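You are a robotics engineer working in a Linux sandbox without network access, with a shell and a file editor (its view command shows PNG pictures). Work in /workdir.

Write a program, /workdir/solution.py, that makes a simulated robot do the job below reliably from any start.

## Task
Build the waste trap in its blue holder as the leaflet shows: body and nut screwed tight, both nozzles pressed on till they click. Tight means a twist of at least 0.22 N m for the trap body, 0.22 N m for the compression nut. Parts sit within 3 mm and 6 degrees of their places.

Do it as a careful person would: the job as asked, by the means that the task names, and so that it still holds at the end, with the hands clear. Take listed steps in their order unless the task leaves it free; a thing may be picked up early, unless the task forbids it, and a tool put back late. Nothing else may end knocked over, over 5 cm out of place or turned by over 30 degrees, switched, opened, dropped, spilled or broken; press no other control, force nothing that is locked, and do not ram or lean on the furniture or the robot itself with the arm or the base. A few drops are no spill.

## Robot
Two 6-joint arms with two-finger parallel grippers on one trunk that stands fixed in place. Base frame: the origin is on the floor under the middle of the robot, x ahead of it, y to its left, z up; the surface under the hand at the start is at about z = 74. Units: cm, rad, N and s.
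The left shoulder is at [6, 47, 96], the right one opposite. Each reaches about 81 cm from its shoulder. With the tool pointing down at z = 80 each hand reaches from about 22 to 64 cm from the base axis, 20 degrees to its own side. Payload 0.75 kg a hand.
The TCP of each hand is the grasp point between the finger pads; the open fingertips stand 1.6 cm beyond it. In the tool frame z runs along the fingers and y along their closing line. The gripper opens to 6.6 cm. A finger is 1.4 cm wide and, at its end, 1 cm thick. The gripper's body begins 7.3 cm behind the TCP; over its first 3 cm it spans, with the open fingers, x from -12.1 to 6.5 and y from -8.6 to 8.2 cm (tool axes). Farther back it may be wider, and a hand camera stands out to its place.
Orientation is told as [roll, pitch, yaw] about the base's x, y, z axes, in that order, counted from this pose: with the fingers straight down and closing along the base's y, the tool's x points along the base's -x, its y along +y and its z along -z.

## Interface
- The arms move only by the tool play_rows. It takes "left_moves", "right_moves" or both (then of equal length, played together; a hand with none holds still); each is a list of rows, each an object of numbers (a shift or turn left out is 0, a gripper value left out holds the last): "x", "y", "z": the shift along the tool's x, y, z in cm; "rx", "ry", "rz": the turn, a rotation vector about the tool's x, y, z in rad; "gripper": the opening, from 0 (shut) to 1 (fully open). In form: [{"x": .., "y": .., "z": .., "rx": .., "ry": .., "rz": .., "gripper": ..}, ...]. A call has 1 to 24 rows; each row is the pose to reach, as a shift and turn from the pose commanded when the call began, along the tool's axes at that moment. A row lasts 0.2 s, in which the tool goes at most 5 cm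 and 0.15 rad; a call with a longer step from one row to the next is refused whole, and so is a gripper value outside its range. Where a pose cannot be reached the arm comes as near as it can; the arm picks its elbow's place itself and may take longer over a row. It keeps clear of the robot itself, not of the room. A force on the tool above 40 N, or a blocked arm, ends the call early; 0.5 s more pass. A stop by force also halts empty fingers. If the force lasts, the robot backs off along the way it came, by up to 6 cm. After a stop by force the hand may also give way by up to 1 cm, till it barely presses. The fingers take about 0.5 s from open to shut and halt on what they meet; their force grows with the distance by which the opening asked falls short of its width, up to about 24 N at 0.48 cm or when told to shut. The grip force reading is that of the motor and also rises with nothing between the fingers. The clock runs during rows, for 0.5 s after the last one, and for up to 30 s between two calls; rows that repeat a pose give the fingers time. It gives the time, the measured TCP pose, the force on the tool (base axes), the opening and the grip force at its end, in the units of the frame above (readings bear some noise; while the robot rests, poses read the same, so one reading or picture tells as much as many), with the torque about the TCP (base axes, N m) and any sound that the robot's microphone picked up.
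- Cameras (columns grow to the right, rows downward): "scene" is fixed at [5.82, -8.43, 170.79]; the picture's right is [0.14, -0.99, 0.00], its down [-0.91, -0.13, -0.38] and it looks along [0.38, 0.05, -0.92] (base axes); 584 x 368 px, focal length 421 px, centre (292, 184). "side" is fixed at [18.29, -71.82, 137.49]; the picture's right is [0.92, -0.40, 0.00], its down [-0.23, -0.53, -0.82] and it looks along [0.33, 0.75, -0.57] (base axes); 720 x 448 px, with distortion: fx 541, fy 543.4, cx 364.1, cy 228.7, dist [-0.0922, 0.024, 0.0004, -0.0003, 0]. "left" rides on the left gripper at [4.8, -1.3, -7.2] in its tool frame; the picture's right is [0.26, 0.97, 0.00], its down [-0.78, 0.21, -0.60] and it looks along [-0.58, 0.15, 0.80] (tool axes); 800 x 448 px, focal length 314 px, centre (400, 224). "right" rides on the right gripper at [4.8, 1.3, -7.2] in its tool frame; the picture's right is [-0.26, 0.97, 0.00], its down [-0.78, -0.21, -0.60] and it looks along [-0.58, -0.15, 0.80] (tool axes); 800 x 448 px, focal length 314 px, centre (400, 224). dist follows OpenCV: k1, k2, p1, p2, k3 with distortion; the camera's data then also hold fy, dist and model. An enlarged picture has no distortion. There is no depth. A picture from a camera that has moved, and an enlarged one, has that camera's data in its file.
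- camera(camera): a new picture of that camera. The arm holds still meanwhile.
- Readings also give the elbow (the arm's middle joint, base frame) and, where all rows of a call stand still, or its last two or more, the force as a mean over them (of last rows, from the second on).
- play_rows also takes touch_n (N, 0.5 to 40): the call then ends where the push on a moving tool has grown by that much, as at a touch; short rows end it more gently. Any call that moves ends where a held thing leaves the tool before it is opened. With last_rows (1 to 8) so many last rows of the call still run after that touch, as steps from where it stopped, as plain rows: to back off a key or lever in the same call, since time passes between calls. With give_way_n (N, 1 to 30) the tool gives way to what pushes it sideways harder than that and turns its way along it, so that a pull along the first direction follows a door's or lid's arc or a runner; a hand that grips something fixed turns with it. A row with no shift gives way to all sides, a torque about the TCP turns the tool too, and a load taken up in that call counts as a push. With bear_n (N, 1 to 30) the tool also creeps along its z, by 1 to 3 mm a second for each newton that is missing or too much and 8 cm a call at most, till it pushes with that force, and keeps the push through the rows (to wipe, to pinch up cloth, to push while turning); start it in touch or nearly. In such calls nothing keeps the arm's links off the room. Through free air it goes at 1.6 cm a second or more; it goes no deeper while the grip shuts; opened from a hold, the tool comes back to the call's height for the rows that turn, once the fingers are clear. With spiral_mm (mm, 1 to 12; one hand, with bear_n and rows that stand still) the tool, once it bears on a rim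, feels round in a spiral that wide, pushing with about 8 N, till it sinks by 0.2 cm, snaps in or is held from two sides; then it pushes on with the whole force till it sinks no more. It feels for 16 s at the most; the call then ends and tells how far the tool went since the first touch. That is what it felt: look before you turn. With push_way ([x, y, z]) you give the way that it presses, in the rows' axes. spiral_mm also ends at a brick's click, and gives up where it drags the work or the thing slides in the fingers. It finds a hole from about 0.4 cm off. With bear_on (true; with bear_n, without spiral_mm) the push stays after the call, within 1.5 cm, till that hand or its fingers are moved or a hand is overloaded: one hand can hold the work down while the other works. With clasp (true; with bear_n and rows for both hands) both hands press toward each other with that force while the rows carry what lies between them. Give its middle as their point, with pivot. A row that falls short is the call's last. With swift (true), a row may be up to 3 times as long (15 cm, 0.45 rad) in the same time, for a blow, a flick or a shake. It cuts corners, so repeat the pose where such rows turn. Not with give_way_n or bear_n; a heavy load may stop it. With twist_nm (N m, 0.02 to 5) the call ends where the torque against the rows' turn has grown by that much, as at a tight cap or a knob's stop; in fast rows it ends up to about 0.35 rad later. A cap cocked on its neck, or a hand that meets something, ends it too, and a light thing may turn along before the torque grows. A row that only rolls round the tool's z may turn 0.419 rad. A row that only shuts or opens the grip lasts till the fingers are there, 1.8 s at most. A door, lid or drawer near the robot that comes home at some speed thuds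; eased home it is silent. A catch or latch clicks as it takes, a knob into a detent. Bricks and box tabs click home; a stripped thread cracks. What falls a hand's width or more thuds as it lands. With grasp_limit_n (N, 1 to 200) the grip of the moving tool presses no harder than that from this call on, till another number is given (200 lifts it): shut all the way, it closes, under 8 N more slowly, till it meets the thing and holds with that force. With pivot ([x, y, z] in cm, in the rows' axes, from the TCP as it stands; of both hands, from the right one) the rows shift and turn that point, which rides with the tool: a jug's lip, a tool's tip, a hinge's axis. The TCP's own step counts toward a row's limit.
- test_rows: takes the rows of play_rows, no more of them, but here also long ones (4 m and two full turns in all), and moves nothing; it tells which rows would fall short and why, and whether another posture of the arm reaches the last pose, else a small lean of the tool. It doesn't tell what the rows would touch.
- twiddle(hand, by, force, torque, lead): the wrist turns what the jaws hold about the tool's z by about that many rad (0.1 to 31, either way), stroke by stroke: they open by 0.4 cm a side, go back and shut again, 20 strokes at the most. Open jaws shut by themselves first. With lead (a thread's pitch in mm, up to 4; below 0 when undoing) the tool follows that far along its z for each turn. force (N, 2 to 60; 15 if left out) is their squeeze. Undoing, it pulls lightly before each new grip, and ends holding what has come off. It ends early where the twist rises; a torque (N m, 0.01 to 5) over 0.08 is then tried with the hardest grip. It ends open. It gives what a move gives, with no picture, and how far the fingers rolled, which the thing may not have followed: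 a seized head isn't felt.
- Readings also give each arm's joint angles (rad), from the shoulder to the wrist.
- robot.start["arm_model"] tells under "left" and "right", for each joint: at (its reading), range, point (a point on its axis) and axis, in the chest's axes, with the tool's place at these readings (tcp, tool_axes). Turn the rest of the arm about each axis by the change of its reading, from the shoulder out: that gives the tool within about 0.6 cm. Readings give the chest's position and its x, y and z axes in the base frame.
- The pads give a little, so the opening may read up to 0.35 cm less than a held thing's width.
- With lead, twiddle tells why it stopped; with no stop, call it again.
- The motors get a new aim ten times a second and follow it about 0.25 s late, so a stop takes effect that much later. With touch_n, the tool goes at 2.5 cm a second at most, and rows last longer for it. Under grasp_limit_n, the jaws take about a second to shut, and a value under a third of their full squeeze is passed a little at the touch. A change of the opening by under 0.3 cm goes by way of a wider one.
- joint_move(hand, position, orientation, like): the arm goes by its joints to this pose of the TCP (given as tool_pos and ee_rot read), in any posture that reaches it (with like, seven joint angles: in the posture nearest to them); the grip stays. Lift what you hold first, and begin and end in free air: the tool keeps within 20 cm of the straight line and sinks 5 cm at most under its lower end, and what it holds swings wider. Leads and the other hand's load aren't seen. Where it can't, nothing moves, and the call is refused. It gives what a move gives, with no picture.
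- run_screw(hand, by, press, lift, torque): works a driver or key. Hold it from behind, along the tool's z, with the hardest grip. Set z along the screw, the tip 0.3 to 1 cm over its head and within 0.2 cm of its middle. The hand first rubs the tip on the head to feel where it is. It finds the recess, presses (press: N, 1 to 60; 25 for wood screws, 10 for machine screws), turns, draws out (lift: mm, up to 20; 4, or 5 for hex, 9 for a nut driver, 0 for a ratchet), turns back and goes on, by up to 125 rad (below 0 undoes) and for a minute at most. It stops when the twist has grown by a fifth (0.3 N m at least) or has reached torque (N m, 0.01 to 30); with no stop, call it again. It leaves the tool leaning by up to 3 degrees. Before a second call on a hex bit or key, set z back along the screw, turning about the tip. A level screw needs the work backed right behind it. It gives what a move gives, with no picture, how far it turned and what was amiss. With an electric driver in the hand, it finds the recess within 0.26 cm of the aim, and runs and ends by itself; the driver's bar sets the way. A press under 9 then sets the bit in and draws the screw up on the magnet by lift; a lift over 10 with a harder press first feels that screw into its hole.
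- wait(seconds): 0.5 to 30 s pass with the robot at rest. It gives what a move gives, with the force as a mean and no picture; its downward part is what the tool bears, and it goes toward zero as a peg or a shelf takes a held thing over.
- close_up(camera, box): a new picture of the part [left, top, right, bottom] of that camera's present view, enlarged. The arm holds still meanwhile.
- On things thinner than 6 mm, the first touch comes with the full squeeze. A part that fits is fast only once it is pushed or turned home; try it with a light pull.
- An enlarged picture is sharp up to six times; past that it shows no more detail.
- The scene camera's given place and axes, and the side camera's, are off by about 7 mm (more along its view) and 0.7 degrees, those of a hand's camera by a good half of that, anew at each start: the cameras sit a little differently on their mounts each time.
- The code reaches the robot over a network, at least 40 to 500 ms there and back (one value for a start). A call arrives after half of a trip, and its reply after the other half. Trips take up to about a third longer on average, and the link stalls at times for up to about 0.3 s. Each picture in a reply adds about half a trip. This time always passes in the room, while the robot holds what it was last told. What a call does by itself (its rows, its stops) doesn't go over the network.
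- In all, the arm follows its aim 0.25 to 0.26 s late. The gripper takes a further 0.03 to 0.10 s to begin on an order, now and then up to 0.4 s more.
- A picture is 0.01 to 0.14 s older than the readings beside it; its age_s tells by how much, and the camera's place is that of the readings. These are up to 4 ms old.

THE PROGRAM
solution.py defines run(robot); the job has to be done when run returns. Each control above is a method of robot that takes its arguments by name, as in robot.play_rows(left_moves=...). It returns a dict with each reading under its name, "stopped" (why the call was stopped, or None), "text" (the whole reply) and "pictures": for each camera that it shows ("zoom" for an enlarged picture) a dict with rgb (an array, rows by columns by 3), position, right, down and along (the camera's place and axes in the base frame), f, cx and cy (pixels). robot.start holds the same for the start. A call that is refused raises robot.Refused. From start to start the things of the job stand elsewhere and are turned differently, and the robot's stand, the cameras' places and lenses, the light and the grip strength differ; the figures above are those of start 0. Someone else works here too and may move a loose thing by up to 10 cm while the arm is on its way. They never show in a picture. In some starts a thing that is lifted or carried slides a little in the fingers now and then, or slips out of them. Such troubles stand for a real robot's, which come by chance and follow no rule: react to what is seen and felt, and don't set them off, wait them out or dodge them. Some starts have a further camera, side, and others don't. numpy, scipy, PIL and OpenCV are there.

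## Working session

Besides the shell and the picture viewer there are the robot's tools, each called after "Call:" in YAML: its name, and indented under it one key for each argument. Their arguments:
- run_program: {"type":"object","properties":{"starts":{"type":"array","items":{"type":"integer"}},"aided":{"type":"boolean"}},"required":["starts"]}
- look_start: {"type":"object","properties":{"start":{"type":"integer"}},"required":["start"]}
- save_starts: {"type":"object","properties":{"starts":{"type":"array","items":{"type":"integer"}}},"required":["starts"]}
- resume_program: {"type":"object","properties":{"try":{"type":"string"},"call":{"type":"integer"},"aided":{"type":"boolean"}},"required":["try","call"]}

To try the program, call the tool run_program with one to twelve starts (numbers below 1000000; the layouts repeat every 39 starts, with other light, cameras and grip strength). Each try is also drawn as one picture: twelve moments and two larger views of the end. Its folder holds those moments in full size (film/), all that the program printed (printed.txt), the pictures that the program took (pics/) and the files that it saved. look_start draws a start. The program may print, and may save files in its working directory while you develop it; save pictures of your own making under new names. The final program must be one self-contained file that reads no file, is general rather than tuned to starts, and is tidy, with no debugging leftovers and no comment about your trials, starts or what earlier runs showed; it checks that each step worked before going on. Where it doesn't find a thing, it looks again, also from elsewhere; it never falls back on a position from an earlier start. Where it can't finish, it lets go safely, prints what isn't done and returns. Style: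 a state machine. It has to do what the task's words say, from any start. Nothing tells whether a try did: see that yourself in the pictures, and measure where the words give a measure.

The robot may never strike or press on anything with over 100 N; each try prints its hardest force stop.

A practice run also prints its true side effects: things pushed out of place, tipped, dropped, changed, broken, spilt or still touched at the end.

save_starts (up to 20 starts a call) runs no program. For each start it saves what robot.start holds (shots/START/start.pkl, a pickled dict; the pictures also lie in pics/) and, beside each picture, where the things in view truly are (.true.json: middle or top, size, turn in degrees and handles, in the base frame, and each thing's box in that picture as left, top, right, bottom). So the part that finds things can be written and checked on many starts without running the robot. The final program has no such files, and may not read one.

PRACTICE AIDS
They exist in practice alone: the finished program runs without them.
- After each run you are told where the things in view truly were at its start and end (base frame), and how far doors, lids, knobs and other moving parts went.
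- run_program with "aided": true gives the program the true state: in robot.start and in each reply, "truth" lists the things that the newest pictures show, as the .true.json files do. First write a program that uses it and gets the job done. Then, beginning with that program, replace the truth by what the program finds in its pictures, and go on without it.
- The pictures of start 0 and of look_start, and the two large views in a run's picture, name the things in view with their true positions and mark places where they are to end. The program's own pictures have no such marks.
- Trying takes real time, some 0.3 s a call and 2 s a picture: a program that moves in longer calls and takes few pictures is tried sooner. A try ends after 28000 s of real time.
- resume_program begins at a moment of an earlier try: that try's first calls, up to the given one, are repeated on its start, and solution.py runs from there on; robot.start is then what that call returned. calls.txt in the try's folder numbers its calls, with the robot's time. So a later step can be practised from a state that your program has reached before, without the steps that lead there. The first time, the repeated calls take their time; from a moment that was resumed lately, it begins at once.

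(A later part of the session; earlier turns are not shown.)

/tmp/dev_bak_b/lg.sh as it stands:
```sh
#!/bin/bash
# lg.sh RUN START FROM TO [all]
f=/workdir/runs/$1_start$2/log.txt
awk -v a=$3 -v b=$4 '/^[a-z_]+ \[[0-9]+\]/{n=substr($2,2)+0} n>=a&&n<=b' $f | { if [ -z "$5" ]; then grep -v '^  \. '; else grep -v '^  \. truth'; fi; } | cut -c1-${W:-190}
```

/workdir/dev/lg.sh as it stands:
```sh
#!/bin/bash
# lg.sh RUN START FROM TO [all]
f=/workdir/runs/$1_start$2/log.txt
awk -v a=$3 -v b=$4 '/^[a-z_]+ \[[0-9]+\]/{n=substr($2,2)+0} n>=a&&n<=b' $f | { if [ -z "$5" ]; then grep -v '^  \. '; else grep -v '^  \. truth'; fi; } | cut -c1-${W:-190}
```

Call:
run_program:
  starts: [117,118,121,123,124,126,127,128,131,136,137,138]
  aided: true

```text
start 117: the program ran to its end; ended at 743 s after 278 calls; force stops 0; side effects: none; picture: runs/026_start117/film.png
truly, at the start (base frame, cm): trap bottom middle [49.5, -4.0, 76.8], turned -172.0 degrees; crumb catcher middle [35.6, 22.6, 76.5], turned 2.0 degrees; large seal middle [58.5, 11.0, 75.8], turned -90.0 degrees; cone washer middle [62.0, 19.9, 74.4], turned 166.0 degrees; inlet pipe middle [49.1, -19.0, 75.9], turned 82.0 degrees; check valve middle [50.7, -10.4, 75.4], turned 53.0 degrees; check valve middle [38.7, -14.2, 74.8], turned -107.0 degrees; inlet washer middle [43.8, -27.9, 74.6], turned -88.0 degrees; trap body middle [38.4, 12.8, 77.9], turned 165.0 degrees; compression nut middle [33.2, 2.5, 75.1], turned -124.0 degrees; hose nozzle middle [47.5, 5.7, 76.2], turned 93.0 degrees; hose nozzle middle [36.1, -16.6, 76.2], turned 133.0 degrees; white jet middle [33.7, 29.4, 74.6], turned -90.0 degrees; hub nut middle [40.0, 30.0, 74.9], turned -90.0 degrees; white jet middle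 [33.7, 34.1, 74.6], turned -90.0 degrees; bearing washer middle [48.0, 30.8, 75.7], turned -90.0 degrees
truly, at the end (base frame, cm): trap bottom middle [46.7, 19.6, 76.8], turned -61.0 degrees; crumb catcher middle [35.6, 22.6, 76.5], turned 2.0 degrees; large seal middle [58.5, 11.0, 75.8], turned -90.0 degrees; cone washer middle [62.0, 19.9, 74.4], turned 166.0 degrees; inlet pipe middle [49.1, -19.0, 75.9], turned 82.0 degrees; check valve middle [50.7, -10.4, 75.4], turned 53.0 degrees; check valve middle [38.5, -14.1, 74.8], turned -136.0 degrees; inlet washer middle [43.8, -27.9, 74.6], turned -88.0 degrees; trap body middle [31.3, 10.5, 77.9], turned 150.0 degrees; compression nut middle [33.2, 2.5, 75.1], turned -124.0 degrees; hose nozzle middle [47.5, 5.7, 76.2], turned 93.0 degrees; hose nozzle middle [33.3, -19.7, 76.2], turned 119.0 degrees; orange jet middle [33.7, 43.5, 74.8], turned -90.0 degrees; orange jet middle [33.7, 38.8, 74.8], turned -90.0 degrees; white jet middle [33.7, 34.1, 74.6], turned -90.0 degrees; drain valve middle [40.0, 42.0, 75.1], turned -90.0 degrees
Setback: the bottom has left the fingers
Setback: the bottom doesn't go in
Setback: the bottom doesn't go in
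Setback: the bottom doesn't go in
Setback: the bottom doesn't go in
Setback: the bottom isn't home yet
Setback: the bottom doesn't go in
Setback: a place is out of reach
Setback: there is no way to grip the bottom
Setback: there is no way to grip the bottom
Not done: bottom, catcher, seal, body, cone, nut, pipe, valve, valve, nozzle, nozzle, washer

start 118: the program ran to its end; ended at 923 s after 454 calls; force stops 0; side effects: none; picture: runs/026_start118/film.png
truly, at the start (base frame, cm): trap bottom middle [33.1, 22.4, 76.8], turned 54.0 degrees; crumb catcher middle [35.5, 13.6, 76.5], turned 151.0 degrees; large seal middle [53.8, 20.0, 75.8], turned -92.0 degrees; cone washer middle [57.6, 7.1, 75.1], turned -74.0 degrees; inlet pipe middle [56.3, -8.3, 80.5], turned 102.0 degrees; check valve middle [62.0, -19.5, 75.4], turned -99.0 degrees; check valve middle [45.0, -9.6, 75.4], turned -78.0 degrees; inlet washer middle [42.4, 14.9, 74.6], turned -69.0 degrees; trap body middle [28.6, 4.0, 77.9], turned 42.0 degrees; compression nut middle [36.7, -17.3, 75.1], turned 74.0 degrees; hose nozzle middle [55.1, -20.7, 76.2], turned 85.0 degrees; hose nozzle middle [32.2, -24.6, 76.2], turned -152.0 degrees; cloth rail middle [34.9, -37.7, 74.7], turned -90.0 degrees; white jet middle [28.7, 34.4, 74.6], turned -90.0 degrees; hub nut middle [35.0, 35.0, 74.9], turned -90.0 degrees; parts board middle [53.4, 5.0, 75.5], turned -92.0 degrees
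truly, at the end (base frame, cm): trap bottom middle [36.5, 1.0, 78.0], turned 29.0 degrees; crumb catcher middle [36.4, 1.1, 79.8], turned 137.0 degrees; large seal middle [36.5, 1.0, 79.5], turned -114.0 degrees; cone washer middle [36.4, 1.0, 87.6], turned -79.0 degrees; inlet pipe middle [36.5, 1.0, 89.5], turned 90.0 degrees; check valve middle [36.4, 5.9, 93.1], turned -102.0 degrees; check valve middle [36.5, -3.8, 93.1], turned -106.0 degrees; inlet washer middle [36.4, 1.0, 95.1], turned -70.0 degrees; trap body middle [36.4, -0.5, 83.6], turned -92.0 degrees; compression nut middle [36.5, 1.0, 87.3], turned -101.0 degrees; hose nozzle middle [36.4, 5.8, 94.5], turned 114.0 degrees; hose nozzle middle [36.5, -3.7, 94.5], turned -135.0 degrees; orange jet middle [28.7, 43.8, 74.8], turned -90.0 degrees; orange jet middle [28.7, 48.5, 74.8], turned -90.0 degrees; white jet middle [28.7, 39.1, 74.6], turned -90.0 degrees; drain valve middle [35.0, 47.0, 75.1], turned -90.0 degrees
The trap is built.

start 121: the program ran to its end; ended at 957 s after 455 calls; force stops 0; side effects: none; picture: runs/026_start121/film.png
truly, at the start (base frame, cm): trap bottom middle [28.7, 22.4, 76.8], turned -89.0 degrees; crumb catcher middle [31.7, -9.1, 76.5], turned 65.0 degrees; large seal middle [53.5, 16.0, 75.8], turned -90.0 degrees; cone washer middle [56.5, 2.6, 75.2], turned -55.0 degrees; inlet pipe middle [56.3, -13.3, 80.5], turned -70.0 degrees; check valve middle [39.4, -7.9, 75.4], turned 115.0 degrees; check valve middle [33.6, -16.6, 75.4], turned -157.0 degrees; inlet washer middle [50.2, 27.8, 74.6], turned 133.0 degrees; trap body middle [40.3, 21.3, 77.9], turned -133.0 degrees; compression nut middle [44.7, 7.6, 75.1], turned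 -54.0 degrees; hose nozzle middle [28.1, 9.7, 76.2], turned -40.0 degrees; hose nozzle middle [30.8, -24.0, 76.2], turned -4.0 degrees; hub nut middle [35.0, 35.0, 74.9], turned -90.0 degrees; bearing washer middle [43.0, 35.8, 75.7], turned -90.0 degrees; white jet middle [28.7, 34.4, 74.6], turned -90.0 degrees; white jet middle [28.7, 39.1, 74.6], turned -90.0 degrees
truly, at the end (base frame, cm): trap bottom middle [36.5, 1.0, 78.0], turned -150.0 degrees; crumb catcher middle [36.6, 1.1, 79.8], turned 68.0 degrees; large seal middle [36.5, 1.0, 79.5], turned -151.0 degrees; cone washer middle [36.6, 1.0, 87.6], turned -73.0 degrees; inlet pipe middle [36.5, 1.0, 89.5], turned -89.0 degrees; check valve middle [36.6, -3.8, 93.1], turned 94.0 degrees; check valve middle [36.5, 5.8, 93.1], turned 178.0 degrees; inlet washer middle [36.6, 1.0, 95.1], turned 73.0 degrees; trap body middle [36.4, -0.5, 83.6], turned -95.0 degrees; compression nut middle [36.5, 1.0, 87.3], turned 131.0 degrees; hose nozzle middle [36.5, 5.7, 94.5], turned -7.0 degrees; hose nozzle middle [36.6, -3.8, 94.5], turned 23.0 degrees; orange jet middle [28.7, 43.8, 74.8], turned -90.0 degrees; orange jet middle [28.7, 48.5, 74.8], turned -90.0 degrees; white jet middle [28.7, 39.1, 74.6], turned -90.0 degrees; drain valve middle [35.0, 47.0, 75.1], turned -90.0 degrees
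The trap is built.

start 123: the program ran to its end; ended at 1047 s after 493 calls; force stops 0; side effects: none; picture: runs/026_start123/film.png
truly, at the start (base frame, cm): trap bottom middle [33.0, -7.6, 76.8], turned -95.0 degrees; crumb catcher middle [55.5, 31.4, 76.5], turned 87.0 degrees; large seal middle [59.2, 23.3, 75.8], turned -93.0 degrees; cone washer middle [63.3, 15.8, 75.0], turned -104.0 degrees; inlet pipe middle [60.6, -1.9, 80.5], turned -146.0 degrees; check valve middle [39.1, -6.1, 75.4], turned -152.0 degrees; check valve middle [56.5, -16.3, 75.4], turned -9.0 degrees; inlet washer middle [45.7, 18.4, 74.6], turned -102.0 degrees; trap body middle [35.9, 19.8, 77.9], turned 22.0 degrees; compression nut middle [47.8, -9.2, 75.1], turned -149.0 degrees; hose nozzle middle [40.5, -17.1, 76.2], turned -161.0 degrees; hose nozzle middle [31.5, 7.3, 76.2], turned 176.0 degrees; white jet middle [33.7, 39.4, 74.6], turned -90.0 degrees; cloth rail middle [39.9, -32.7, 74.7], turned -90.0 degrees; parts board middle [58.5, 8.3, 75.5], turned -93.0 degrees; hub nut middle [40.0, 40.0, 74.9], turned -90.0 degrees
truly, at the end (base frame, cm): trap bottom middle [41.5, 6.0, 78.0], turned -90.0 degrees; crumb catcher middle [41.5, 6.0, 79.8], turned 57.0 degrees; large seal middle [41.5, 6.1, 79.5], turned -122.0 degrees; cone washer middle [41.6, 6.1, 87.6], turned -152.0 degrees; inlet pipe middle [41.5, 6.1, 89.5], turned -89.0 degrees; check valve middle [41.5, 10.9, 93.1], turned 164.0 degrees; check valve middle [41.6, 1.4, 93.1], turned 11.0 degrees; inlet washer middle [41.6, 6.1, 95.1], turned -118.0 degrees; trap body middle [41.5, 4.5, 83.6], turned -92.0 degrees; compression nut middle [41.5, 6.1, 87.3], turned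 38.0 degrees; hose nozzle middle [41.6, 1.3, 94.5], turned -117.0 degrees; hose nozzle middle [41.5, 10.8, 94.6], turned -151.0 degrees; orange jet middle [33.7, 48.8, 74.8], turned -90.0 degrees; white jet middle [33.7, 44.1, 74.6], turned -90.0 degrees; white jet middle [33.7, 39.4, 74.6], turned -90.0 degrees; orange jet middle [33.7, 53.5, 74.8], turned -90.0 degrees
Setback: the fingers don't get round the bottom
The trap is built.

start 124: the program ran to its end; ended at 1010 s after 502 calls; force stops 0; side effects: none; picture: runs/026_start124/film.png
truly, at the start (base frame, cm): trap bottom middle [42.5, 33.9, 76.8], turned -157.0 degrees; crumb catcher middle [50.8, 35.2, 76.5], turned -143.0 degrees; large seal middle [63.7, 32.2, 75.8], turned -86.0 degrees; cone washer middle [61.9, 16.9, 75.2], turned 36.0 degrees; inlet pipe middle [58.2, -6.3, 79.7], turned -176.0 degrees; check valve middle [36.0, -15.1, 75.4], turned -123.0 degrees; check valve middle [41.5, -15.4, 75.4], turned -3.0 degrees; inlet washer middle [54.4, 1.2, 74.6], turned -172.0 degrees; trap body middle [53.8, 22.4, 77.9], turned -99.0 degrees; compression nut middle [41.3, -3.0, 75.1], turned 15.0 degrees; hose nozzle middle [52.7, -13.9, 76.2], turned 159.0 degrees; hose nozzle middle [35.4, 17.9, 76.2], turned -129.0 degrees; cloth rail middle [44.9, -27.7, 74.7], turned -90.0 degrees; white jet middle [38.7, 44.4, 74.6], turned -90.0 degrees
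truly, at the end (base frame, cm): trap bottom middle [46.5, 11.0, 78.0], turned 150.0 degrees; crumb catcher middle [46.6, 11.0, 79.8], turned -172.0 degrees; large seal middle [46.5, 11.0, 79.5], turned -116.0 degrees; cone washer middle [46.6, 11.0, 87.5], turned 18.0 degrees; inlet pipe middle [46.5, 11.0, 89.5], turned -89.0 degrees; check valve middle [46.4, 15.8, 93.1], turned -100.0 degrees; check valve middle [46.5, 6.2, 93.1], turned 116.0 degrees; inlet washer middle [46.5, 11.0, 95.1], turned -125.0 degrees; trap body middle [46.4, 9.5, 83.6], turned -94.0 degrees; compression nut middle [46.5, 11.0, 87.3], turned -142.0 degrees; hose nozzle middle [46.5, 6.1, 94.6], turned -98.0 degrees; hose nozzle middle [46.5, 15.8, 94.5], turned -98.0 degrees; white jet middle [38.7, 44.4, 74.6], turned -90.0 degrees; white jet middle [38.7, 49.1, 74.6], turned -90.0 degrees; orange jet middle [38.7, 53.8, 74.8], turned -90.0 degrees; orange jet middle [38.7, 58.5, 74.8], turned -90.0 degrees
The trap is built.

start 126: the program ran to its end; ended at 1064 s after 478 calls; force stops 0; side effects: none; picture: runs/026_start126/film.png
truly, at the start (base frame, cm): trap bottom middle [36.2, 21.3, 76.8], turned -161.0 degrees; crumb catcher middle [49.0, 34.2, 76.5], turned 162.0 degrees; large seal middle [56.7, 21.6, 75.8], turned -87.0 degrees; cone washer middle [42.5, -6.3, 74.4], turned 16.0 degrees; inlet pipe middle [55.1, -11.0, 80.5], turned -161.0 degrees; check valve middle [33.3, -11.9, 75.4], turned 131.0 degrees; check valve middle [38.5, -13.4, 75.4], turned -99.0 degrees; inlet washer middle [52.9, 4.2, 75.0], turned -33.0 degrees; trap body middle [45.8, 23.9, 77.9], turned -72.0 degrees; compression nut middle [32.3, 9.3, 75.1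], turned 178.0 degrees; hose nozzle middle [65.4, 15.2, 76.2], turned -171.0 degrees; hose nozzle middle [33.9, -3.8, 76.2], turned 112.0 degrees; cloth rail middle [39.9, -32.7, 74.7], turned -90.0 degrees; white jet middle [33.7, 39.4, 74.6], turned -90.0 degrees; parts board middle [57.4, 6.6, 75.5], turned -87.0 degrees; hub nut middle [40.0, 40.0, 74.9], turned -90.0 degrees
truly, at the end (base frame, cm): trap bottom middle [41.5, 6.0, 78.0], turned -150.0 degrees; crumb catcher middle [41.5, 6.1, 79.8], turned 129.0 degrees; large seal middle [41.5, 6.1, 79.5], turned -118.0 degrees; cone washer middle [41.5, 6.0, 87.5], turned 73.0 degrees; inlet pipe middle [41.5, 6.1, 89.5], turned -91.0 degrees; check valve middle [41.6, 10.8, 93.1], turned 147.0 degrees; check valve middle [41.4, 1.3, 93.1], turned -81.0 degrees; inlet washer middle [41.5, 6.1, 95.1], turned 119.0 degrees; trap body middle [41.5, 4.5, 83.6], turned -92.0 degrees; compression nut middle [41.5, 6.0, 87.3], turned -86.0 degrees; hose nozzle middle [41.4, 1.3, 94.5], turned 158.0 degrees; hose nozzle middle [41.6, 10.8, 94.5], turned 167.0 degrees; white jet middle [33.7, 44.1, 74.6], turned -90.0 degrees; orange jet middle [33.7, 48.8, 74.8], turned -90.0 degrees; white jet middle [33.7, 39.4, 74.6], turned -90.0 degrees; pump cover middle [40.0, 46.3, 74.8], turned -90.0 degrees
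The trap is built.

start 127: the program ran to its end; ended at 1118 s after 462 calls; force stops 0; side effects: none; picture: runs/026_start127/film.png
truly, at the start (base frame, cm): trap bottom middle [40.6, 20.9, 76.8], turned -101.0 degrees; crumb catcher middle [31.9, 18.4, 76.5], turned 143.0 degrees; large seal middle [58.5, 21.0, 75.8], turned -90.0 degrees; cone washer middle [60.8, 11.8, 75.2], turned 59.0 degrees; inlet pipe middle [57.5, -3.3, 80.5], turned -32.0 degrees; check valve middle [49.8, 5.6, 75.4], turned -70.0 degrees; check valve middle [33.8, -17.9, 75.4], turned -66.0 degrees; inlet washer middle [42.2, -5.3, 74.6], turned -147.0 degrees; trap body middle [51.9, 32.1, 77.9], turned -97.0 degrees; compression nut middle [31.9, -3.7, 75.1], turned 124.0 degrees; hose nozzle middle [40.1, -18.8, 76.2], turned 68.0 degrees; hose nozzle middle [44.0, -13.1, 76.2], turned -165.0 degrees; white jet middle [33.7, 39.4, 74.6], turned -90.0 degrees; hub nut middle [40.0, 40.0, 74.9], turned -90.0 degrees; parts board middle [58.5, 6.0, 75.5], turned -90.0 degrees; bearing washer middle [48.0, 40.8, 75.7], turned -90.0 degrees
truly, at the end (base frame, cm): trap bottom middle [41.5, 6.0, 78.0], turned -91.0 degrees; crumb catcher middle [41.4, 6.0, 79.8], turned 141.0 degrees; large seal middle [41.5, 5.9, 79.5], turned -92.0 degrees; cone washer middle [41.4, 6.0, 87.6], turned 41.0 degrees; inlet pipe middle [41.4, 6.0, 89.5], turned -91.0 degrees; check valve middle [41.4, 1.2, 93.1], turned -25.0 degrees; check valve middle [41.5, 10.8, 93.1], turned -38.0 degrees; inlet washer middle [41.4, 6.0, 95.1], turned -120.0 degrees; trap body middle [41.4, 4.5, 83.6], turned -93.0 degrees; compression nut middle [41.5, 6.0, 87.3], turned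 -3.0 degrees; hose nozzle middle [41.4, 1.2, 94.5], turned 50.0 degrees; hose nozzle middle [41.5, 10.7, 94.6], turned 133.0 degrees; white jet middle [33.7, 44.1, 74.6], turned -90.0 degrees; orange jet middle [33.7, 48.8, 74.8], turned -90.0 degrees; white jet middle [33.7, 39.4, 74.6], turned -90.0 degrees; orange jet middle [33.7, 53.5, 74.8], turned -90.0 degrees
The trap is built.

start 128: the program ran to its end; ended at 1071 s after 502 calls; force stops 0; side effects: none; picture: runs/026_start128/film.png
truly, at the start (base frame, cm): trap bottom middle [55.9, 22.9, 76.8], turned -1.0 degrees; crumb catcher middle [37.6, 17.3, 76.5], turned 11.0 degrees; large seal middle [57.9, 10.5, 75.8], turned -89.0 degrees; cone washer middle [49.1, 2.7, 74.4], turned -69.0 degrees; inlet pipe middle [58.7, -28.2, 76.2], turned 1.0 degrees; check valve middle [33.1, -8.4, 75.4], turned 146.0 degrees; check valve middle [34.5, -25.5, 75.4], turned -169.0 degrees; inlet washer middle [30.2, 5.3, 74.6], turned 71.0 degrees; trap body middle [47.9, 12.7, 77.9], turned 90.0 degrees; compression nut middle [38.2, 9.8, 75.1], turned 70.0 degrees; hose nozzle middle [41.0, -21.9, 76.2], turned -58.0 degrees; hose nozzle middle [33.2, -20.7, 76.2], turned -95.0 degrees; white jet middle [33.7, 29.4, 74.6], turned -90.0 degrees; hub nut middle [40.0, 30.0, 74.9], turned -90.0 degrees; white jet middle [33.7, 34.1, 74.6], turned -90.0 degrees; bearing washer middle [48.0, 30.8, 75.7], turned -90.0 degrees
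truly, at the end (base frame, cm): trap bottom middle [41.5, -4.0, 78.0], turned -30.0 degrees; crumb catcher middle [41.5, -4.0, 79.8], turned -2.0 degrees; large seal middle [41.5, -4.0, 79.5], turned -76.0 degrees; cone washer middle [41.5, -4.0, 87.6], turned -10.0 degrees; inlet pipe middle [41.5, -4.0, 89.5], turned 89.0 degrees; check valve middle [41.5, -8.8, 93.1], turned -44.0 degrees; check valve middle [41.6, 0.8, 93.1], turned 159.0 degrees; inlet washer middle [41.6, -4.0, 95.1], turned 56.0 degrees; trap body middle [41.5, -5.5, 83.6], turned -91.0 degrees; compression nut middle [41.5, -4.0, 87.3], turned -132.0 degrees; hose nozzle middle [41.5, 0.7, 94.6], turned -31.0 degrees; hose nozzle middle [41.5, -8.8, 94.5], turned -85.0 degrees; orange jet middle [33.7, 43.5, 74.8], turned -90.0 degrees; orange jet middle [33.7, 38.8, 74.8], turned -90.0 degrees; white jet middle [33.7, 34.1, 74.6], turned -90.0 degrees; drain valve middle [40.0, 42.0, 75.1], turned -90.0 degrees
Setback: the cone isn't home yet
The trap is built.

start 131: the program ran to its end; ended at 1064 s after 474 calls; force stops 0; side effects: none; picture: runs/026_start131/film.png
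truly, at the start (base frame, cm): trap bottom middle [51.1, -5.0, 76.8], turned -46.0 degrees; crumb catcher middle [61.5, 42.4, 76.5], turned 79.0 degrees; large seal middle [63.3, 23.7, 75.8], turned -90.0 degrees; cone washer middle [65.6, -11.0, 75.0], turned 36.0 degrees; inlet pipe middle [57.1, 3.5, 79.7], turned 6.0 degrees; check valve middle [36.6, 17.0, 75.4], turned 41.0 degrees; check valve middle [37.7, 13.2, 75.4], turned 122.0 degrees; inlet washer middle [41.9, 28.2, 74.6], turned -160.0 degrees; trap body middle [52.4, 35.9, 77.9], turned 104.0 degrees; compression nut middle [40.4, -11.9, 75.1], turned -79.0 degrees; hose nozzle middle [55.3, -15.7, 76.2], turned 14.0 degrees; hose nozzle middle [37.0, 3.1, 76.2], turned 145.0 degrees; cloth rail middle [44.9, -27.7, 74.7], turned -90.0 degrees; caddy frame middle [60.5, -31.0, 77.0], turned -93.0 degrees; white jet middle [38.7, 44.4, 74.6], turned -90.0 degrees; hub nut middle [45.0, 45.0, 74.9], turned -90.0 degrees
truly, at the end (base frame, cm): trap bottom middle [46.5, 11.0, 78.0], turned -150.0 degrees; crumb catcher middle [46.4, 11.1, 79.8], turned 30.0 degrees; large seal middle [46.5, 11.1, 79.5], turned -123.0 degrees; cone washer middle [46.5, 11.0, 87.5], turned 110.0 degrees; inlet pipe middle [46.5, 11.0, 89.5], turned 90.0 degrees; check valve middle [46.5, 15.8, 93.1], turned 81.0 degrees; check valve middle [46.4, 6.2, 93.1], turned 134.0 degrees; inlet washer middle [46.5, 11.0, 95.1], turned -176.0 degrees; trap body middle [46.5, 9.5, 83.6], turned -92.0 degrees; compression nut middle [46.5, 11.0, 87.3], turned 124.0 degrees; hose nozzle middle [46.5, 6.2, 94.5], turned 117.0 degrees; hose nozzle middle [46.5, 15.8, 94.5], turned 116.0 degrees; white jet middle [38.7, 44.4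, 74.6], turned -90.0 degrees; white jet middle [38.7, 49.1, 74.6], turned -90.0 degrees; orange jet middle [38.7, 53.8, 74.8], turned -90.0 degrees; orange jet middle [38.7, 58.5, 74.8], turned -90.0 degrees
Setback: the cone doesn't go in
The trap is built.

start 136: the program ran to its end; ended at 1102 s after 473 calls; force stops 0; side effects: none; picture: runs/026_start136/film.png
truly, at the start (base frame, cm): trap bottom middle [33.3, 7.0, 76.8], turned -96.0 degrees; crumb catcher middle [34.3, 16.9, 76.5], turned -114.0 degrees; large seal middle [61.7, 12.1, 75.8], turned -89.0 degrees; cone washer middle [37.2, -14.1, 74.4], turned 104.0 degrees; inlet pipe middle [49.1, -18.3, 79.7], turned -178.0 degrees; check valve middle [40.5, 15.2, 75.4], turned 28.0 degrees; check valve middle [31.9, -8.8, 75.4], turned -96.0 degrees; inlet washer middle [47.8, -5.1, 74.8], turned 146.0 degrees; trap body middle [49.4, 14.4, 77.9], turned -97.0 degrees; compression nut middle [33.9, -22.9, 75.1], turned 18.0 degrees; hose nozzle middle [50.1, 2.2, 76.2], turned -56.0 degrees; hose nozzle middle [51.1, -26.1, 76.2], turned -90.0 degrees; cloth rail middle [39.9, -37.7, 74.7], turned -90.0 degrees; caddy frame middle [55.5, -41.0, 77.0], turned -93.0 degrees; parts board middle [62.1, -2.9, 75.5], turned -89.0 degrees; drip dish middle [38.5, -60.5, 75.8], turned -90.0 degrees
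truly, at the end (base frame, cm): trap bottom middle [41.5, 1.0, 78.0], turned -90.0 degrees; crumb catcher middle [41.5, 1.1, 79.8], turned -121.0 degrees; large seal middle [41.5, 1.0, 79.5], turned -94.0 degrees; cone washer middle [41.6, 1.1, 87.6], turned 132.0 degrees; inlet pipe middle [41.5, 1.1, 89.5], turned -89.0 degrees; check valve middle [41.4, 5.9, 93.1], turned 30.0 degrees; check valve middle [41.5, -3.7, 93.1], turned -125.0 degrees; inlet washer middle [41.5, 1.1, 95.1], turned 105.0 degrees; trap body middle [41.5, -0.5, 83.6], turned -91.0 degrees; compression nut middle [41.5, 1.0, 87.3], turned -139.0 degrees; hose nozzle middle [41.6, -3.7, 94.5], turned 6.0 degrees; hose nozzle middle [41.4, 5.8, 94.6], turned -11.0 degrees; orange jet middle [33.7, 43.8, 74.8], turned -90.0 degrees; orange jet middle [33.7, 48.5, 74.8], turned -90.0 degrees; white jet middle [33.7, 39.1, 74.6], turned -90.0 degrees; white jet middle [33.7, 34.4, 74.6], turned -90.0 degrees
The trap is built.

start 137: the program ran to its end; ended at 948 s after 459 calls; force stops 0; side effects: none; picture: runs/026_start137/film.png
truly, at the start (base frame, cm): trap bottom middle [44.6, -16.9, 76.8], turned -159.0 degrees; crumb catcher middle [33.4, 17.3, 76.5], turned 118.0 degrees; large seal middle [53.5, 6.1, 75.8], turned -90.0 degrees; cone washer middle [60.6, -5.2, 74.4], turned -179.0 degrees; inlet pipe middle [58.7, -33.5, 75.9], turned 19.0 degrees; check valve middle [42.2, -32.5, 75.4], turned 1.0 degrees; check valve middle [29.8, -7.4, 75.4], turned 175.0 degrees; inlet washer middle [50.9, -2.2, 75.4], turned 52.0 degrees; trap body middle [33.4, 1.4, 77.9], turned 114.0 degrees; compression nut middle [35.4, -20.3, 75.1], turned -95.0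 degrees; hose nozzle middle [34.9, -31.7, 76.2], turned -98.0 degrees; hose nozzle middle [27.4, -23.2, 76.2], turned -54.0 degrees; cloth rail middle [34.9, -47.7, 74.7], turned -90.0 degrees; caddy frame middle [50.5, -51.0, 77.0], turned -93.0 degrees; hub nut middle [35.0, 25.0, 74.9], turned -90.0 degrees; white jet middle [28.7, 24.4, 74.6], turned -90.0 degrees
truly, at the end (base frame, cm): trap bottom middle [36.5, -9.0, 78.0], turned -150.0 degrees; crumb catcher middle [36.6, -9.0, 79.8], turned 141.0 degrees; large seal middle [36.5, -9.0, 79.5], turned -123.0 degrees; cone washer middle [36.5, -8.9, 87.6], turned 180.0 degrees; inlet pipe middle [36.5, -9.0, 89.5], turned 90.0 degrees; check valve middle [36.5, -4.1, 93.1], turned 11.0 degrees; check valve middle [36.5, -13.7, 93.1], turned -143.0 degrees; inlet washer middle [36.5, -9.0, 95.1], turned 67.0 degrees; trap body middle [36.5, -10.5, 83.6], turned -89.0 degrees; compression nut middle [36.5, -9.0, 87.3], turned -10.0 degrees; hose nozzle middle [36.5, -4.2, 94.5], turned -68.0 degrees; hose nozzle middle [36.5, -13.7, 94.5], turned -71.0 degrees; orange jet middle [28.7, 38.5, 74.8], turned -90.0 degrees; orange jet middle [28.7, 33.8, 74.8], turned -90.0 degrees; drain valve middle [35.0, 37.0, 75.1], turned -90.0 degrees; cloth rail middle [34.9, -47.7, 74.7], turned -90.0 degrees
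The trap is built.

start 138: the program ran to its end; ended at 1135 s after 482 calls; force stops 0; side effects: none; picture: runs/026_start138/film.png
truly, at the start (base frame, cm): trap bottom middle [32.4, 3.4, 76.8], turned -13.0 degrees; crumb catcher middle [48.1, 9.1, 76.5], turned -108.0 degrees; large seal middle [58.5, 11.0, 75.8], turned -90.0 degrees; cone washer middle [33.1, 11.9, 74.4], turned -113.0 degrees; inlet pipe middle [51.7, -4.4, 79.7], turned -95.0 degrees; check valve middle [67.4, -18.5, 75.4], turned -13.0 degrees; check valve middle [31.9, -11.6, 75.4], turned -167.0 degrees; inlet washer middle [63.1, -4.5, 75.0], turned -174.0 degrees; trap body middle [46.4, 21.6, 77.9], turned 79.0 degrees; compression nut middle [37.6, -19.7, 75.1], turned 5.0 degrees; hose nozzle middle [45.3, -22.8, 76.2], turned -61.0 degrees; hose nozzle middle [66.0, -24.8, 76.2], turned 39.0 degrees; cloth rail middle [39.9, -42.7, 74.7], turned -90.0 degrees; caddy frame middle [55.5, -46.0, 77.0], turned -93.0 degrees; white jet middle [33.7, 29.4, 74.6], turned -90.0 degrees; parts board middle [58.5, -4.0, 75.5], turned -90.0 degrees
truly, at the end (base frame, cm): trap bottom middle [41.5, -4.0, 78.0], turned -30.0 degrees; crumb catcher middle [41.6, -4.0, 79.8], turned -121.0 degrees; large seal middle [41.5, -3.9, 79.5], turned -121.0 degrees; cone washer middle [41.5, -4.0, 87.6], turned -132.0 degrees; inlet pipe middle [41.6, -3.9, 89.5], turned -90.0 degrees; check valve middle [41.6, -8.7, 93.1], turned -10.0 degrees; check valve middle [41.5, 0.8, 93.1], turned -180.0 degrees; inlet washer middle [41.6, -3.9, 95.1], turned -100.0 degrees; trap body middle [41.5, -5.5, 83.6], turned -91.0 degrees; compression nut middle [41.5, -4.0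, 87.3], turned -167.0 degrees; hose nozzle middle [41.5, 0.8, 94.6], turned -32.0 degrees; hose nozzle middle [41.6, -8.7, 94.5], turned 81.0 degrees; orange jet middle [33.7, 43.5, 74.8], turned -90.0 degrees; white jet middle [33.7, 34.1, 74.6], turned -90.0 degrees; drain valve middle [40.0, 42.0, 75.1], turned -90.0 degrees; pump cover middle [40.0, 36.3, 74.8], turned -90.0 degrees
Setback: the cone doesn't go in
The trap is built.
```

```bash
cd /workdir; cat /tmp/top.txt | head -30; cat /tmp/fallen.txt /tmp/a.txt /tmp/b.txt | cut -c1-200; bash dev/lg.sh 026 117 0 135 all
```

```text
top - 14:47:53 up  6:41,  0 users,  load average: 8.04, 7.03, 4.38
Tasks: 122 total, 11 running, 111 sleep, 0 d-sleep, 0 stopped, 0 zombie
%Cpu(s): 87.2 us,  2.1 sy, 10.6 ni,  0.0 id,  0.0 wa,  0.0 hi,  0.0 si,  0.0 st 
MiB Mem :   3987.3 total,    782.7 free,   3008.9 used,    428.2 buff/cache     
MiB Swap:      0.0 total,      0.0 free,      0.0 used.    978.3 avail Mem 

  PID USER      PR  NI    VIRT    RES    SHR S  %CPU  %MEM     TIME+ COMMAND
 7581 agent     20   0  617980 241080  55836 R  22.8   5.9   1:10.42 python3.13
 7596 agent     20   0  688320 312164  56164 R  22.8   7.6   0:57.36 python3.13
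 7613 agent     20   0  617936 241708  56132 R  22.8   5.9   0:58.36 python3.13
 7617 agent     20   0  614280 238084  56096 R  22.8   5.8   1:00.43 python3.13
 7656 agent     20   0  699064 322836  56096 R  22.8   7.9   0:58.10 python3.13
 7560 agent     20   0  629168 252660  55812 R  18.2   6.2   1:09.65 python3.13
 7648 agent     20   0  696820 320884  56372 R  18.2   7.9   0:57.41 python3.13
 7650 agent     20   0  692760 316736  56312 R  18.2   7.8   0:54.10 python3.13
 7543 agent     39  19  402476  98852  46992 R  13.7   2.4   3:23.70 python3.13
 7578 agent     20   0   19852  16208   8792 S   9.1   0.4   0:01.62 python3.13
    1 root      10 -10   82676  24804   9816 S   0.0   0.6   1:55.85 process_a+
    2 root      20   0       0      0      0 S   0.0   0.0   0:00.00 kthreadd
    3 root      20   0       0      0      0 S   0.0   0.0   0:00.00 pool_work+
    4 root       0 -20       0      0      0 I   0.0   0.0   0:00.00 kworker/R+
    5 root       0 -20       0      0      0 I   0.0   0.0   0:00.00 kworker/R+
top - 14:57:53 up  6:51,  0 users,  load average: 4.47, 5.11, 4.70
Tasks: 123 total, 5 running, 118 sleep, 0 d-sleep, 0 stopped, 0 zombie
%Cpu(s): 46.5 us,  7.0 sy, 46.5 ni,  0.0 id,  0.0 wa,  0.0 hi,  0.0 si,  0.0 st 
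MiB Mem :   3987.3 total,    832.4 free,   3004.8 used,    383.2 buff/cache     
MiB Swap:      0.0 total,      0.0 free,      0.0 used.    982.4 avail Mem 

  PID USER      PR  NI    VIRT    RES    SHR S  %CPU  %MEM     TIME+ COMMAND
 7656 agent     20   0  699064 322924  56096 R  92.0   7.9   2:03.21 python3.13
100  <noz 90 at [-5,-11]> nozl40 <noz 90 at [-5,-5]> nozr-32(-1.8)[8s]
100  <val 90 at [3,-8]> noz>r6(-2.6)[45s] valr-43(-1.9)[14s] <val 90 at [5,-3]> !!valve
100  <pip 90 at [6,-12]> pip~r-100(-2.2)[38s] pipr-72(-1.5)
100  <nut 90 at [-9,7]> nutl-32
100  <cat 90 at [-1,11]> catr-49(-1.9)[102s]
100  <bot 90 at [9,1]> botr-49(-2.0)[121s]
100  <bod 180 at [0,14]> bod~l-117(-2.2)[262s] bodl-43[170s]
100  <was 180 at [2,-10]> !!washer
100  <con 180 at [8,6]> !!cone
102  <noz 90 at [-7,6]> nozr6[8s] <noz 90 at [-6,3]> noz~l-117(-2.8)[321s] nozl-37(-2.1)[124s]
102  <val 90 at [-3,4]> valr29[11s] <val 90 at [-5,4]> val~l-117(-2.9)[550s] vall-60(-2.2)[163s]
102  <pip 52 at [8,-6]> pipr-68(-1.5)
102  <nut 90 at [10,-15]> nut~r106(-2.0)[19s] nutr-60
102  <cat 90 at [5,11]> cat~r100(-2.9)[170s] catr-60(-2.2)[81s]
102  <bot 90 at [-1,10]> bot~l-95(-2.3)[22s] botl54(-1.6)
101  <noz 90 at [0,-17]> nozr6 <noz 90 at [4,-10]> nozr-39(-2.5)[313s]
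101  <val 90 at [9,-7]> valr11 <val 90 at [11,-1]> !!valve
101  <pip 0 at [20,-9]> pipr20
101  <nut 90 at [3,-12]> nut~r-123(-2.2)[69s] nutr-72(-1.5)
101  <cat 90 at [2,10]> cat~l-93(-2.4)[323s] catl-43(-1.7)
101  <bot 90 at [-4,19]> botl-32
101  <bod 90 at [-6,6]> bodl-49[15s]
101  <was 180 at [5,5]> was~l-117(-2.7)[330s] wasr-37(-2.0)[160s]
101  <con 180 at [10,5]> !!cone
103  <noz 90 at [5,-15]> nozr6 <noz 90 at [5,-9]> noz>r66(-2.3)[280s] nozr6
103  <val 90 at [6,14]> valr40 <val 90 at [4,4]> !!valve
103  <pip 1 at [19,-18]> pipr6
103  <nut 90 at [-9,-8]> nut~r-123(-2.0)[17s] nutl-43
103  <cat 90 at [1,15]> bod>r29(-2.5)[277s] catl-49(-1.8)[150s]
103  <bot 90 at [-10,7]> botr49
103  <bod 90 at [-8,23]> !!body
103  <was 180 at [-9,6]> !!washer
103  <con 0 at [24,-3]> conr40(-1.5)
survey [0] t=0 bottom
  search pipe: [ 47.24 -19.19  76.02] lean 85
  search valve: [ 36.76 -14.41  74.79] lean 90
choose [13] t=29 bottom
  . look 16 r [ 0.32 -0.16  0.1 ] [ 0.1  0.2 -0. ] 
  plan right score -0.00 pitch 11 detour False from [49.17 -4.07 76.77] lean 0 bottom to [41.21 -4.03 75.2 ] lean 0 cpu 3.4
fetch [16] t=46 bottom
  . look 18 r [-0.01 -0.08  0.14] [-0.  -0.1  0.1] 
  . pin bottom 0.60
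  . look 20 r [ 0.01  0.01 -0.02] [-0.1  0.   0. ] 
  . pin bottom 0.57
  . grip 5.46 of 5.64 [ 0.05 -0.08 -0.01]
  . look 26 r [-0.01 -0.01  0.01] [0. 0. 0.] 
  . pin bottom 0.50
hover [26] t=68 bottom
   ! [27] stopped in row 13 (right hand): the held thing left the tool | 
>> Setback: the bottom has left the fingers
recover [27] t=73 bottom
search [30] t=78 bottom
  search nozzle: [ 32.89 -19.68  76.21] lean 0
  search valve: None
  search bottom: [ 37.85 -14.    76.79] lean 0
choose [38] t=83 bottom
  . look 40 r [ 0.08  0.2  -0.07] [ 0.2  0.3 -0.2] bottom[-0.14 -0.19 -0.01] [-0.3  0.1  0. ]
  plan right score -0.10 pitch 11 detour False from [ 37.7  -14.17  76.78] lean 0 bottom to [41.21 -4.03 75.2 ] lean 0 cpu 3.0
fetch [40] t=94 bottom
  . look 42 r [-0.05  0.1  -0.04] [-0.3 -0.1 -0. ] bottom[ 0.03  0.16 -0.03] [ 0.2 -1.   0. ]
  . pin bottom 0.32
  . look 44 r [ 0.02  0.04 -0.01] [-0.  0. -0.] 
  . pin bottom 0.31
  . grip 5.48 of 5.64 [-0.08  0.02 -0.01]
  . look 49 r [ 0.    0.02 -0.02] [ 0.  -0.1 -0. ] 
  ? pin bottom 0.28
hover [49] t=116 bottom
  . look 51 r [-0.06 -0.08  0.01] [-0.   0.   0.1] 
  ? pin bottom 0.28
  . look 53 r [-0.02 -0.    0.03] [-0. -0. -0.] 
  ? pin bottom 0.29
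  . after [ 0.04 -0.02  3.52] lean 0.5 yaw -60 F [-5. -7. -3.] op 5.44
insert [53] t=127 bottom
  . touch [-0.05 -0.04  3.02] lean 0.1 yaw -60 F [ 9. 14. -3.] op 5.44
  . touch [0.13 0.25 2.74] lean 0.6 yaw -60 F [-10. -15.   0.] op 5.44
  . touch [0.1  0.13 2.61] lean 0.5 yaw -60 F [ 8. 13.  6.] op 5.44
  . touch [0.06 0.1  2.63] lean 0.4 yaw -60 F [5. 8. 6.] op 5.44
  . touch [-0.05 -0.07  2.53] lean 0.6 yaw -60 F [ -7. -10.   6.] op 5.44
  . touch [-0.05 -0.07  2.52] lean 0.5 yaw -60 F [2. 4. 8.] op 5.44
  . touch [-0.03 -0.07  2.53] lean 0.4 yaw -60 F [ -7. -10.   5.] op 5.44
  . touch [-0.   -0.07  2.52] lean 0.4 yaw -59 F [ 4.  7. 10.] op 5.44
  . touch [-0.01 -0.06  2.52] lean 0.6 yaw -59 F [ -7. -10.  13.] op 5.44
  . touch [-0.01 -0.04  2.51] lean 0.5 yaw -59 F [-12. -14.  14.] op 5.44
stuck [63] t=154 bottom
  . look 64 r [-0.02 -0.03 -0.03] [ 0.  0. -0.] 
  ? pin bottom 0.29
>> Setback: the bottom doesn't go in
  . after [ 0.06 -0.09  4.35] lean 1.1 yaw -60 F [11. 15. -2.] op 5.46
recover [65] t=157 bottom
set_down [66] t=160 bottom
  . look 68 r [0.07 0.   0.02] [ 0.  -0.  -0.1] 
  ? pin bottom 0.25
  . touch [ -7.04 -23.91  -0.06] lean 0.2 yaw -15 F [2. 1. 4.] op 5.46
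  . look 75 r [-0.    0.   -0.02] [-0.   0.1 -0.1] 
  . pin bottom 0.32
choose [75] t=177 bottom
  . look 77 r [ 0.08  0.   -0.05] [ 0.  0. -0.] bottom[ 0.01 -0.15 -0.01] [-0.3  0.   0. ]
  plan right score -0.18 pitch 11 detour False from [ 33.95 -27.99  76.77] lean 1 bottom to [41.21 -4.03 75.2 ] lean 0 cpu 3.2
fetch [77] t=184 bottom
  . look 79 r [ 0.02  0.03 -0.02] [-0.1 -0.   0. ] bottom[ 0.06  0.11 -0.02] [ 0.7 -0.4  0. ]
  ? pin bottom 0.30
  . look 81 r [ 0. -0. -0.] [ 0. -0. -0.] 
  ? pin bottom 0.29
  . grip 5.49 of 5.64 [ 0.05  0.03 -0.06]
  . look 86 r [-0.01 -0.    0.03] [-0. -0.  0.] 
  ? pin bottom 0.26
hover [86] t=206 bottom
  . look 88 r [-0.01 -0.06  0.03] [ 0.1 -0.2  0.1] 
  ? pin bottom 0.26
  . look 90 r [ 0.   -0.02 -0.  ] [ 0.1 -0.1 -0. ] 
  ? pin bottom 0.26
  . after [-0.05 -0.2   3.35] lean 0.5 yaw 60 F [11. 12. -2.] op 5.49
insert [93] t=223 bottom
  . touch [-0.21 -0.18  2.77] lean 0.2 yaw 60 F [-0. -2.  3.] op 5.49
  . touch [-0.05 -0.02  2.55] lean 0.1 yaw 60 F [-18. -19.   7.] op 5.49
  . touch [-0.03 -0.01  2.56] lean 0.1 yaw 60 F [-19. -20.  11.] op 5.49
  . touch [-0.05 -0.02  2.53] lean 0.4 yaw 61 F [-6. -8. 14.] op 5.49
  . touch [0.39 0.57 2.54] lean 1.6 yaw 60 F [-4. -5.  8.] op 5.43
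  . touch [-0.05 -0.11  2.48] lean 0.1 yaw 61 F [ 6.  4. 12.] op 5.43
  . touch [-0.04 -0.09  2.48] lean 0.2 yaw 61 F [-11. -13.  12.] op 5.43
stuck [100] t=241 bottom
  . look 101 r [-0.04  0.   -0.  ] [ 0.1 -0.1 -0. ] bottom[0.02 0.12 0.06] [ 1.1 -0.5  0.9]
  ? pin bottom 0.25
>> Setback: the bottom doesn't go in
  . after [-0.12 -0.09  4.43] lean 1.5 yaw 62 F [-4. -4. -5.] op 5.43
hover [102] t=245 bottom
  . look 104 r [ 0.05 -0.    0.  ] [ 0.  -0.1  0. ] 
  ? pin bottom 0.25
  . look 106 r [ 0.02 -0.01  0.02] [ 0.  0. -0.] 
  ? pin bottom 0.25
  . after [0.03 0.05 3.96] lean 0.1 yaw 60 F [-10. -11.  -1.] op 5.43
insert [108] t=258 bottom
  . touch [-0.11 -0.05  3.42] lean 0.2 yaw 60 F [5. 6. 1.] op 5.43
  . touch [ 0.05 -0.09  2.79] lean 0.2 yaw 60 F [1. 2. 4.] op 5.43
  . touch [ 0.06 -0.05  2.63] lean 0.3 yaw 59 F [-11. -14.  10.] op 5.43
  . touch [ 0.04 -0.02  2.63] lean 0.3 yaw 59 F [-14. -14.  10.] op 5.43
  . touch [-0.05 -0.01  2.56] lean 0.7 yaw 60 F [-12. -13.   9.] op 5.43
  . touch [-0.04  0.01  2.55] lean 0.7 yaw 61 F [ 2. -2. 17.] op 5.43
  . touch [-0.01  0.04  2.58] lean 0.8 yaw 61 F [-4. -7. 17.] op 5.43
  . touch [-0.04 -0.05  2.53] lean 0.6 yaw 61 F [ 1. -0. 16.] op 5.43
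stuck [116] t=277 bottom
  . look 117 r [-0.06 -0.01  0.02] [ 0.1 -0.1 -0. ] 
  ? pin bottom 0.26
>> Setback: the bottom doesn't go in
  . after [-0.23 -0.32  3.86] lean 1.6 yaw 60 F [15. 17. -4.] op 5.43
hover [118] t=282 bottom
  . look 120 r [ 0.07  0.02 -0.03] [-0.  -0.   0.1] 
  ? pin bottom 0.25
  . look 122 r [-0.04 -0.02  0.01] [ 0. -0. -0.] 
  ? pin bottom 0.26
  . after [-0.02 -0.06  3.58] lean 0.3 yaw 60 F [ 8.  9. -2.] op 5.43
insert [122] t=289 bottom
  . touch [-0.13 -0.06  3.17] lean 0.1 yaw 60 F [2. 1. 4.] op 5.43
  . touch [0.13 0.17 2.9 ] lean 0.6 yaw 60 F [-6. -6.  2.] op 5.43
  . touch [0.16 0.03 2.69] lean 0.4 yaw 60 F [2. 2. 2.] op 5.43
  . touch [0.17 0.03 2.68] lean 0.5 yaw 60 F [6. 6. 6.] op 5.43
  . touch [-0.11 -0.03  2.55] lean 0.5 yaw 60 F [-3. -6.  6.] op 5.43
  . touch [-0.1  -0.05  2.55] lean 0.4 yaw 60 F [10.  9.  8.] op 5.43
  . touch [-0.07 -0.05  2.55] lean 0.1 yaw 60 F [-12. -14.   8.] op 5.43
  . touch [-0.07 -0.04  2.55] lean 0.3 yaw 61 F [ 4.  3. 14.] op 5.43
  . touch [-0.04  0.    2.62] lean 0.3 yaw 61 F [-6. -6. 12.] op 5.43
  . touch [-0.03 -0.    2.62] lean 0.3 yaw 61 F [-1. -3. 12.] op 5.43
stuck [132] t=315 bottom
  . look 133 r [-0.01  0.05  0.  ] [ 0.  -0.  -0.1] 
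  ? pin bottom 0.26
>> Setback: the bottom doesn't go in
  . after [-0.08 -0.24  4.35] lean 0.2 yaw 60 F [11. 10. -4.] op 5.43
recover [134] t=319 bottom
set_down [135] t=321 bottom
  . look 138 r [ 0.06 -0.09  0.1 ] [ 0.2  0.1 -0.1] 
  ? pin bottom 0.26
  . touch [ 11.06 -23.94  -0.01] lean 0.2 yaw -60 F [-2. -2.  4.] op 5.43
  . look 145 r [ 0.05 -0.03 -0.03] [0.1 0.1 0. ] bottom[ 0.08 -0.01 -0.02] [ 0.8 -1.1  1.6]
  . pin bottom 0.33
```

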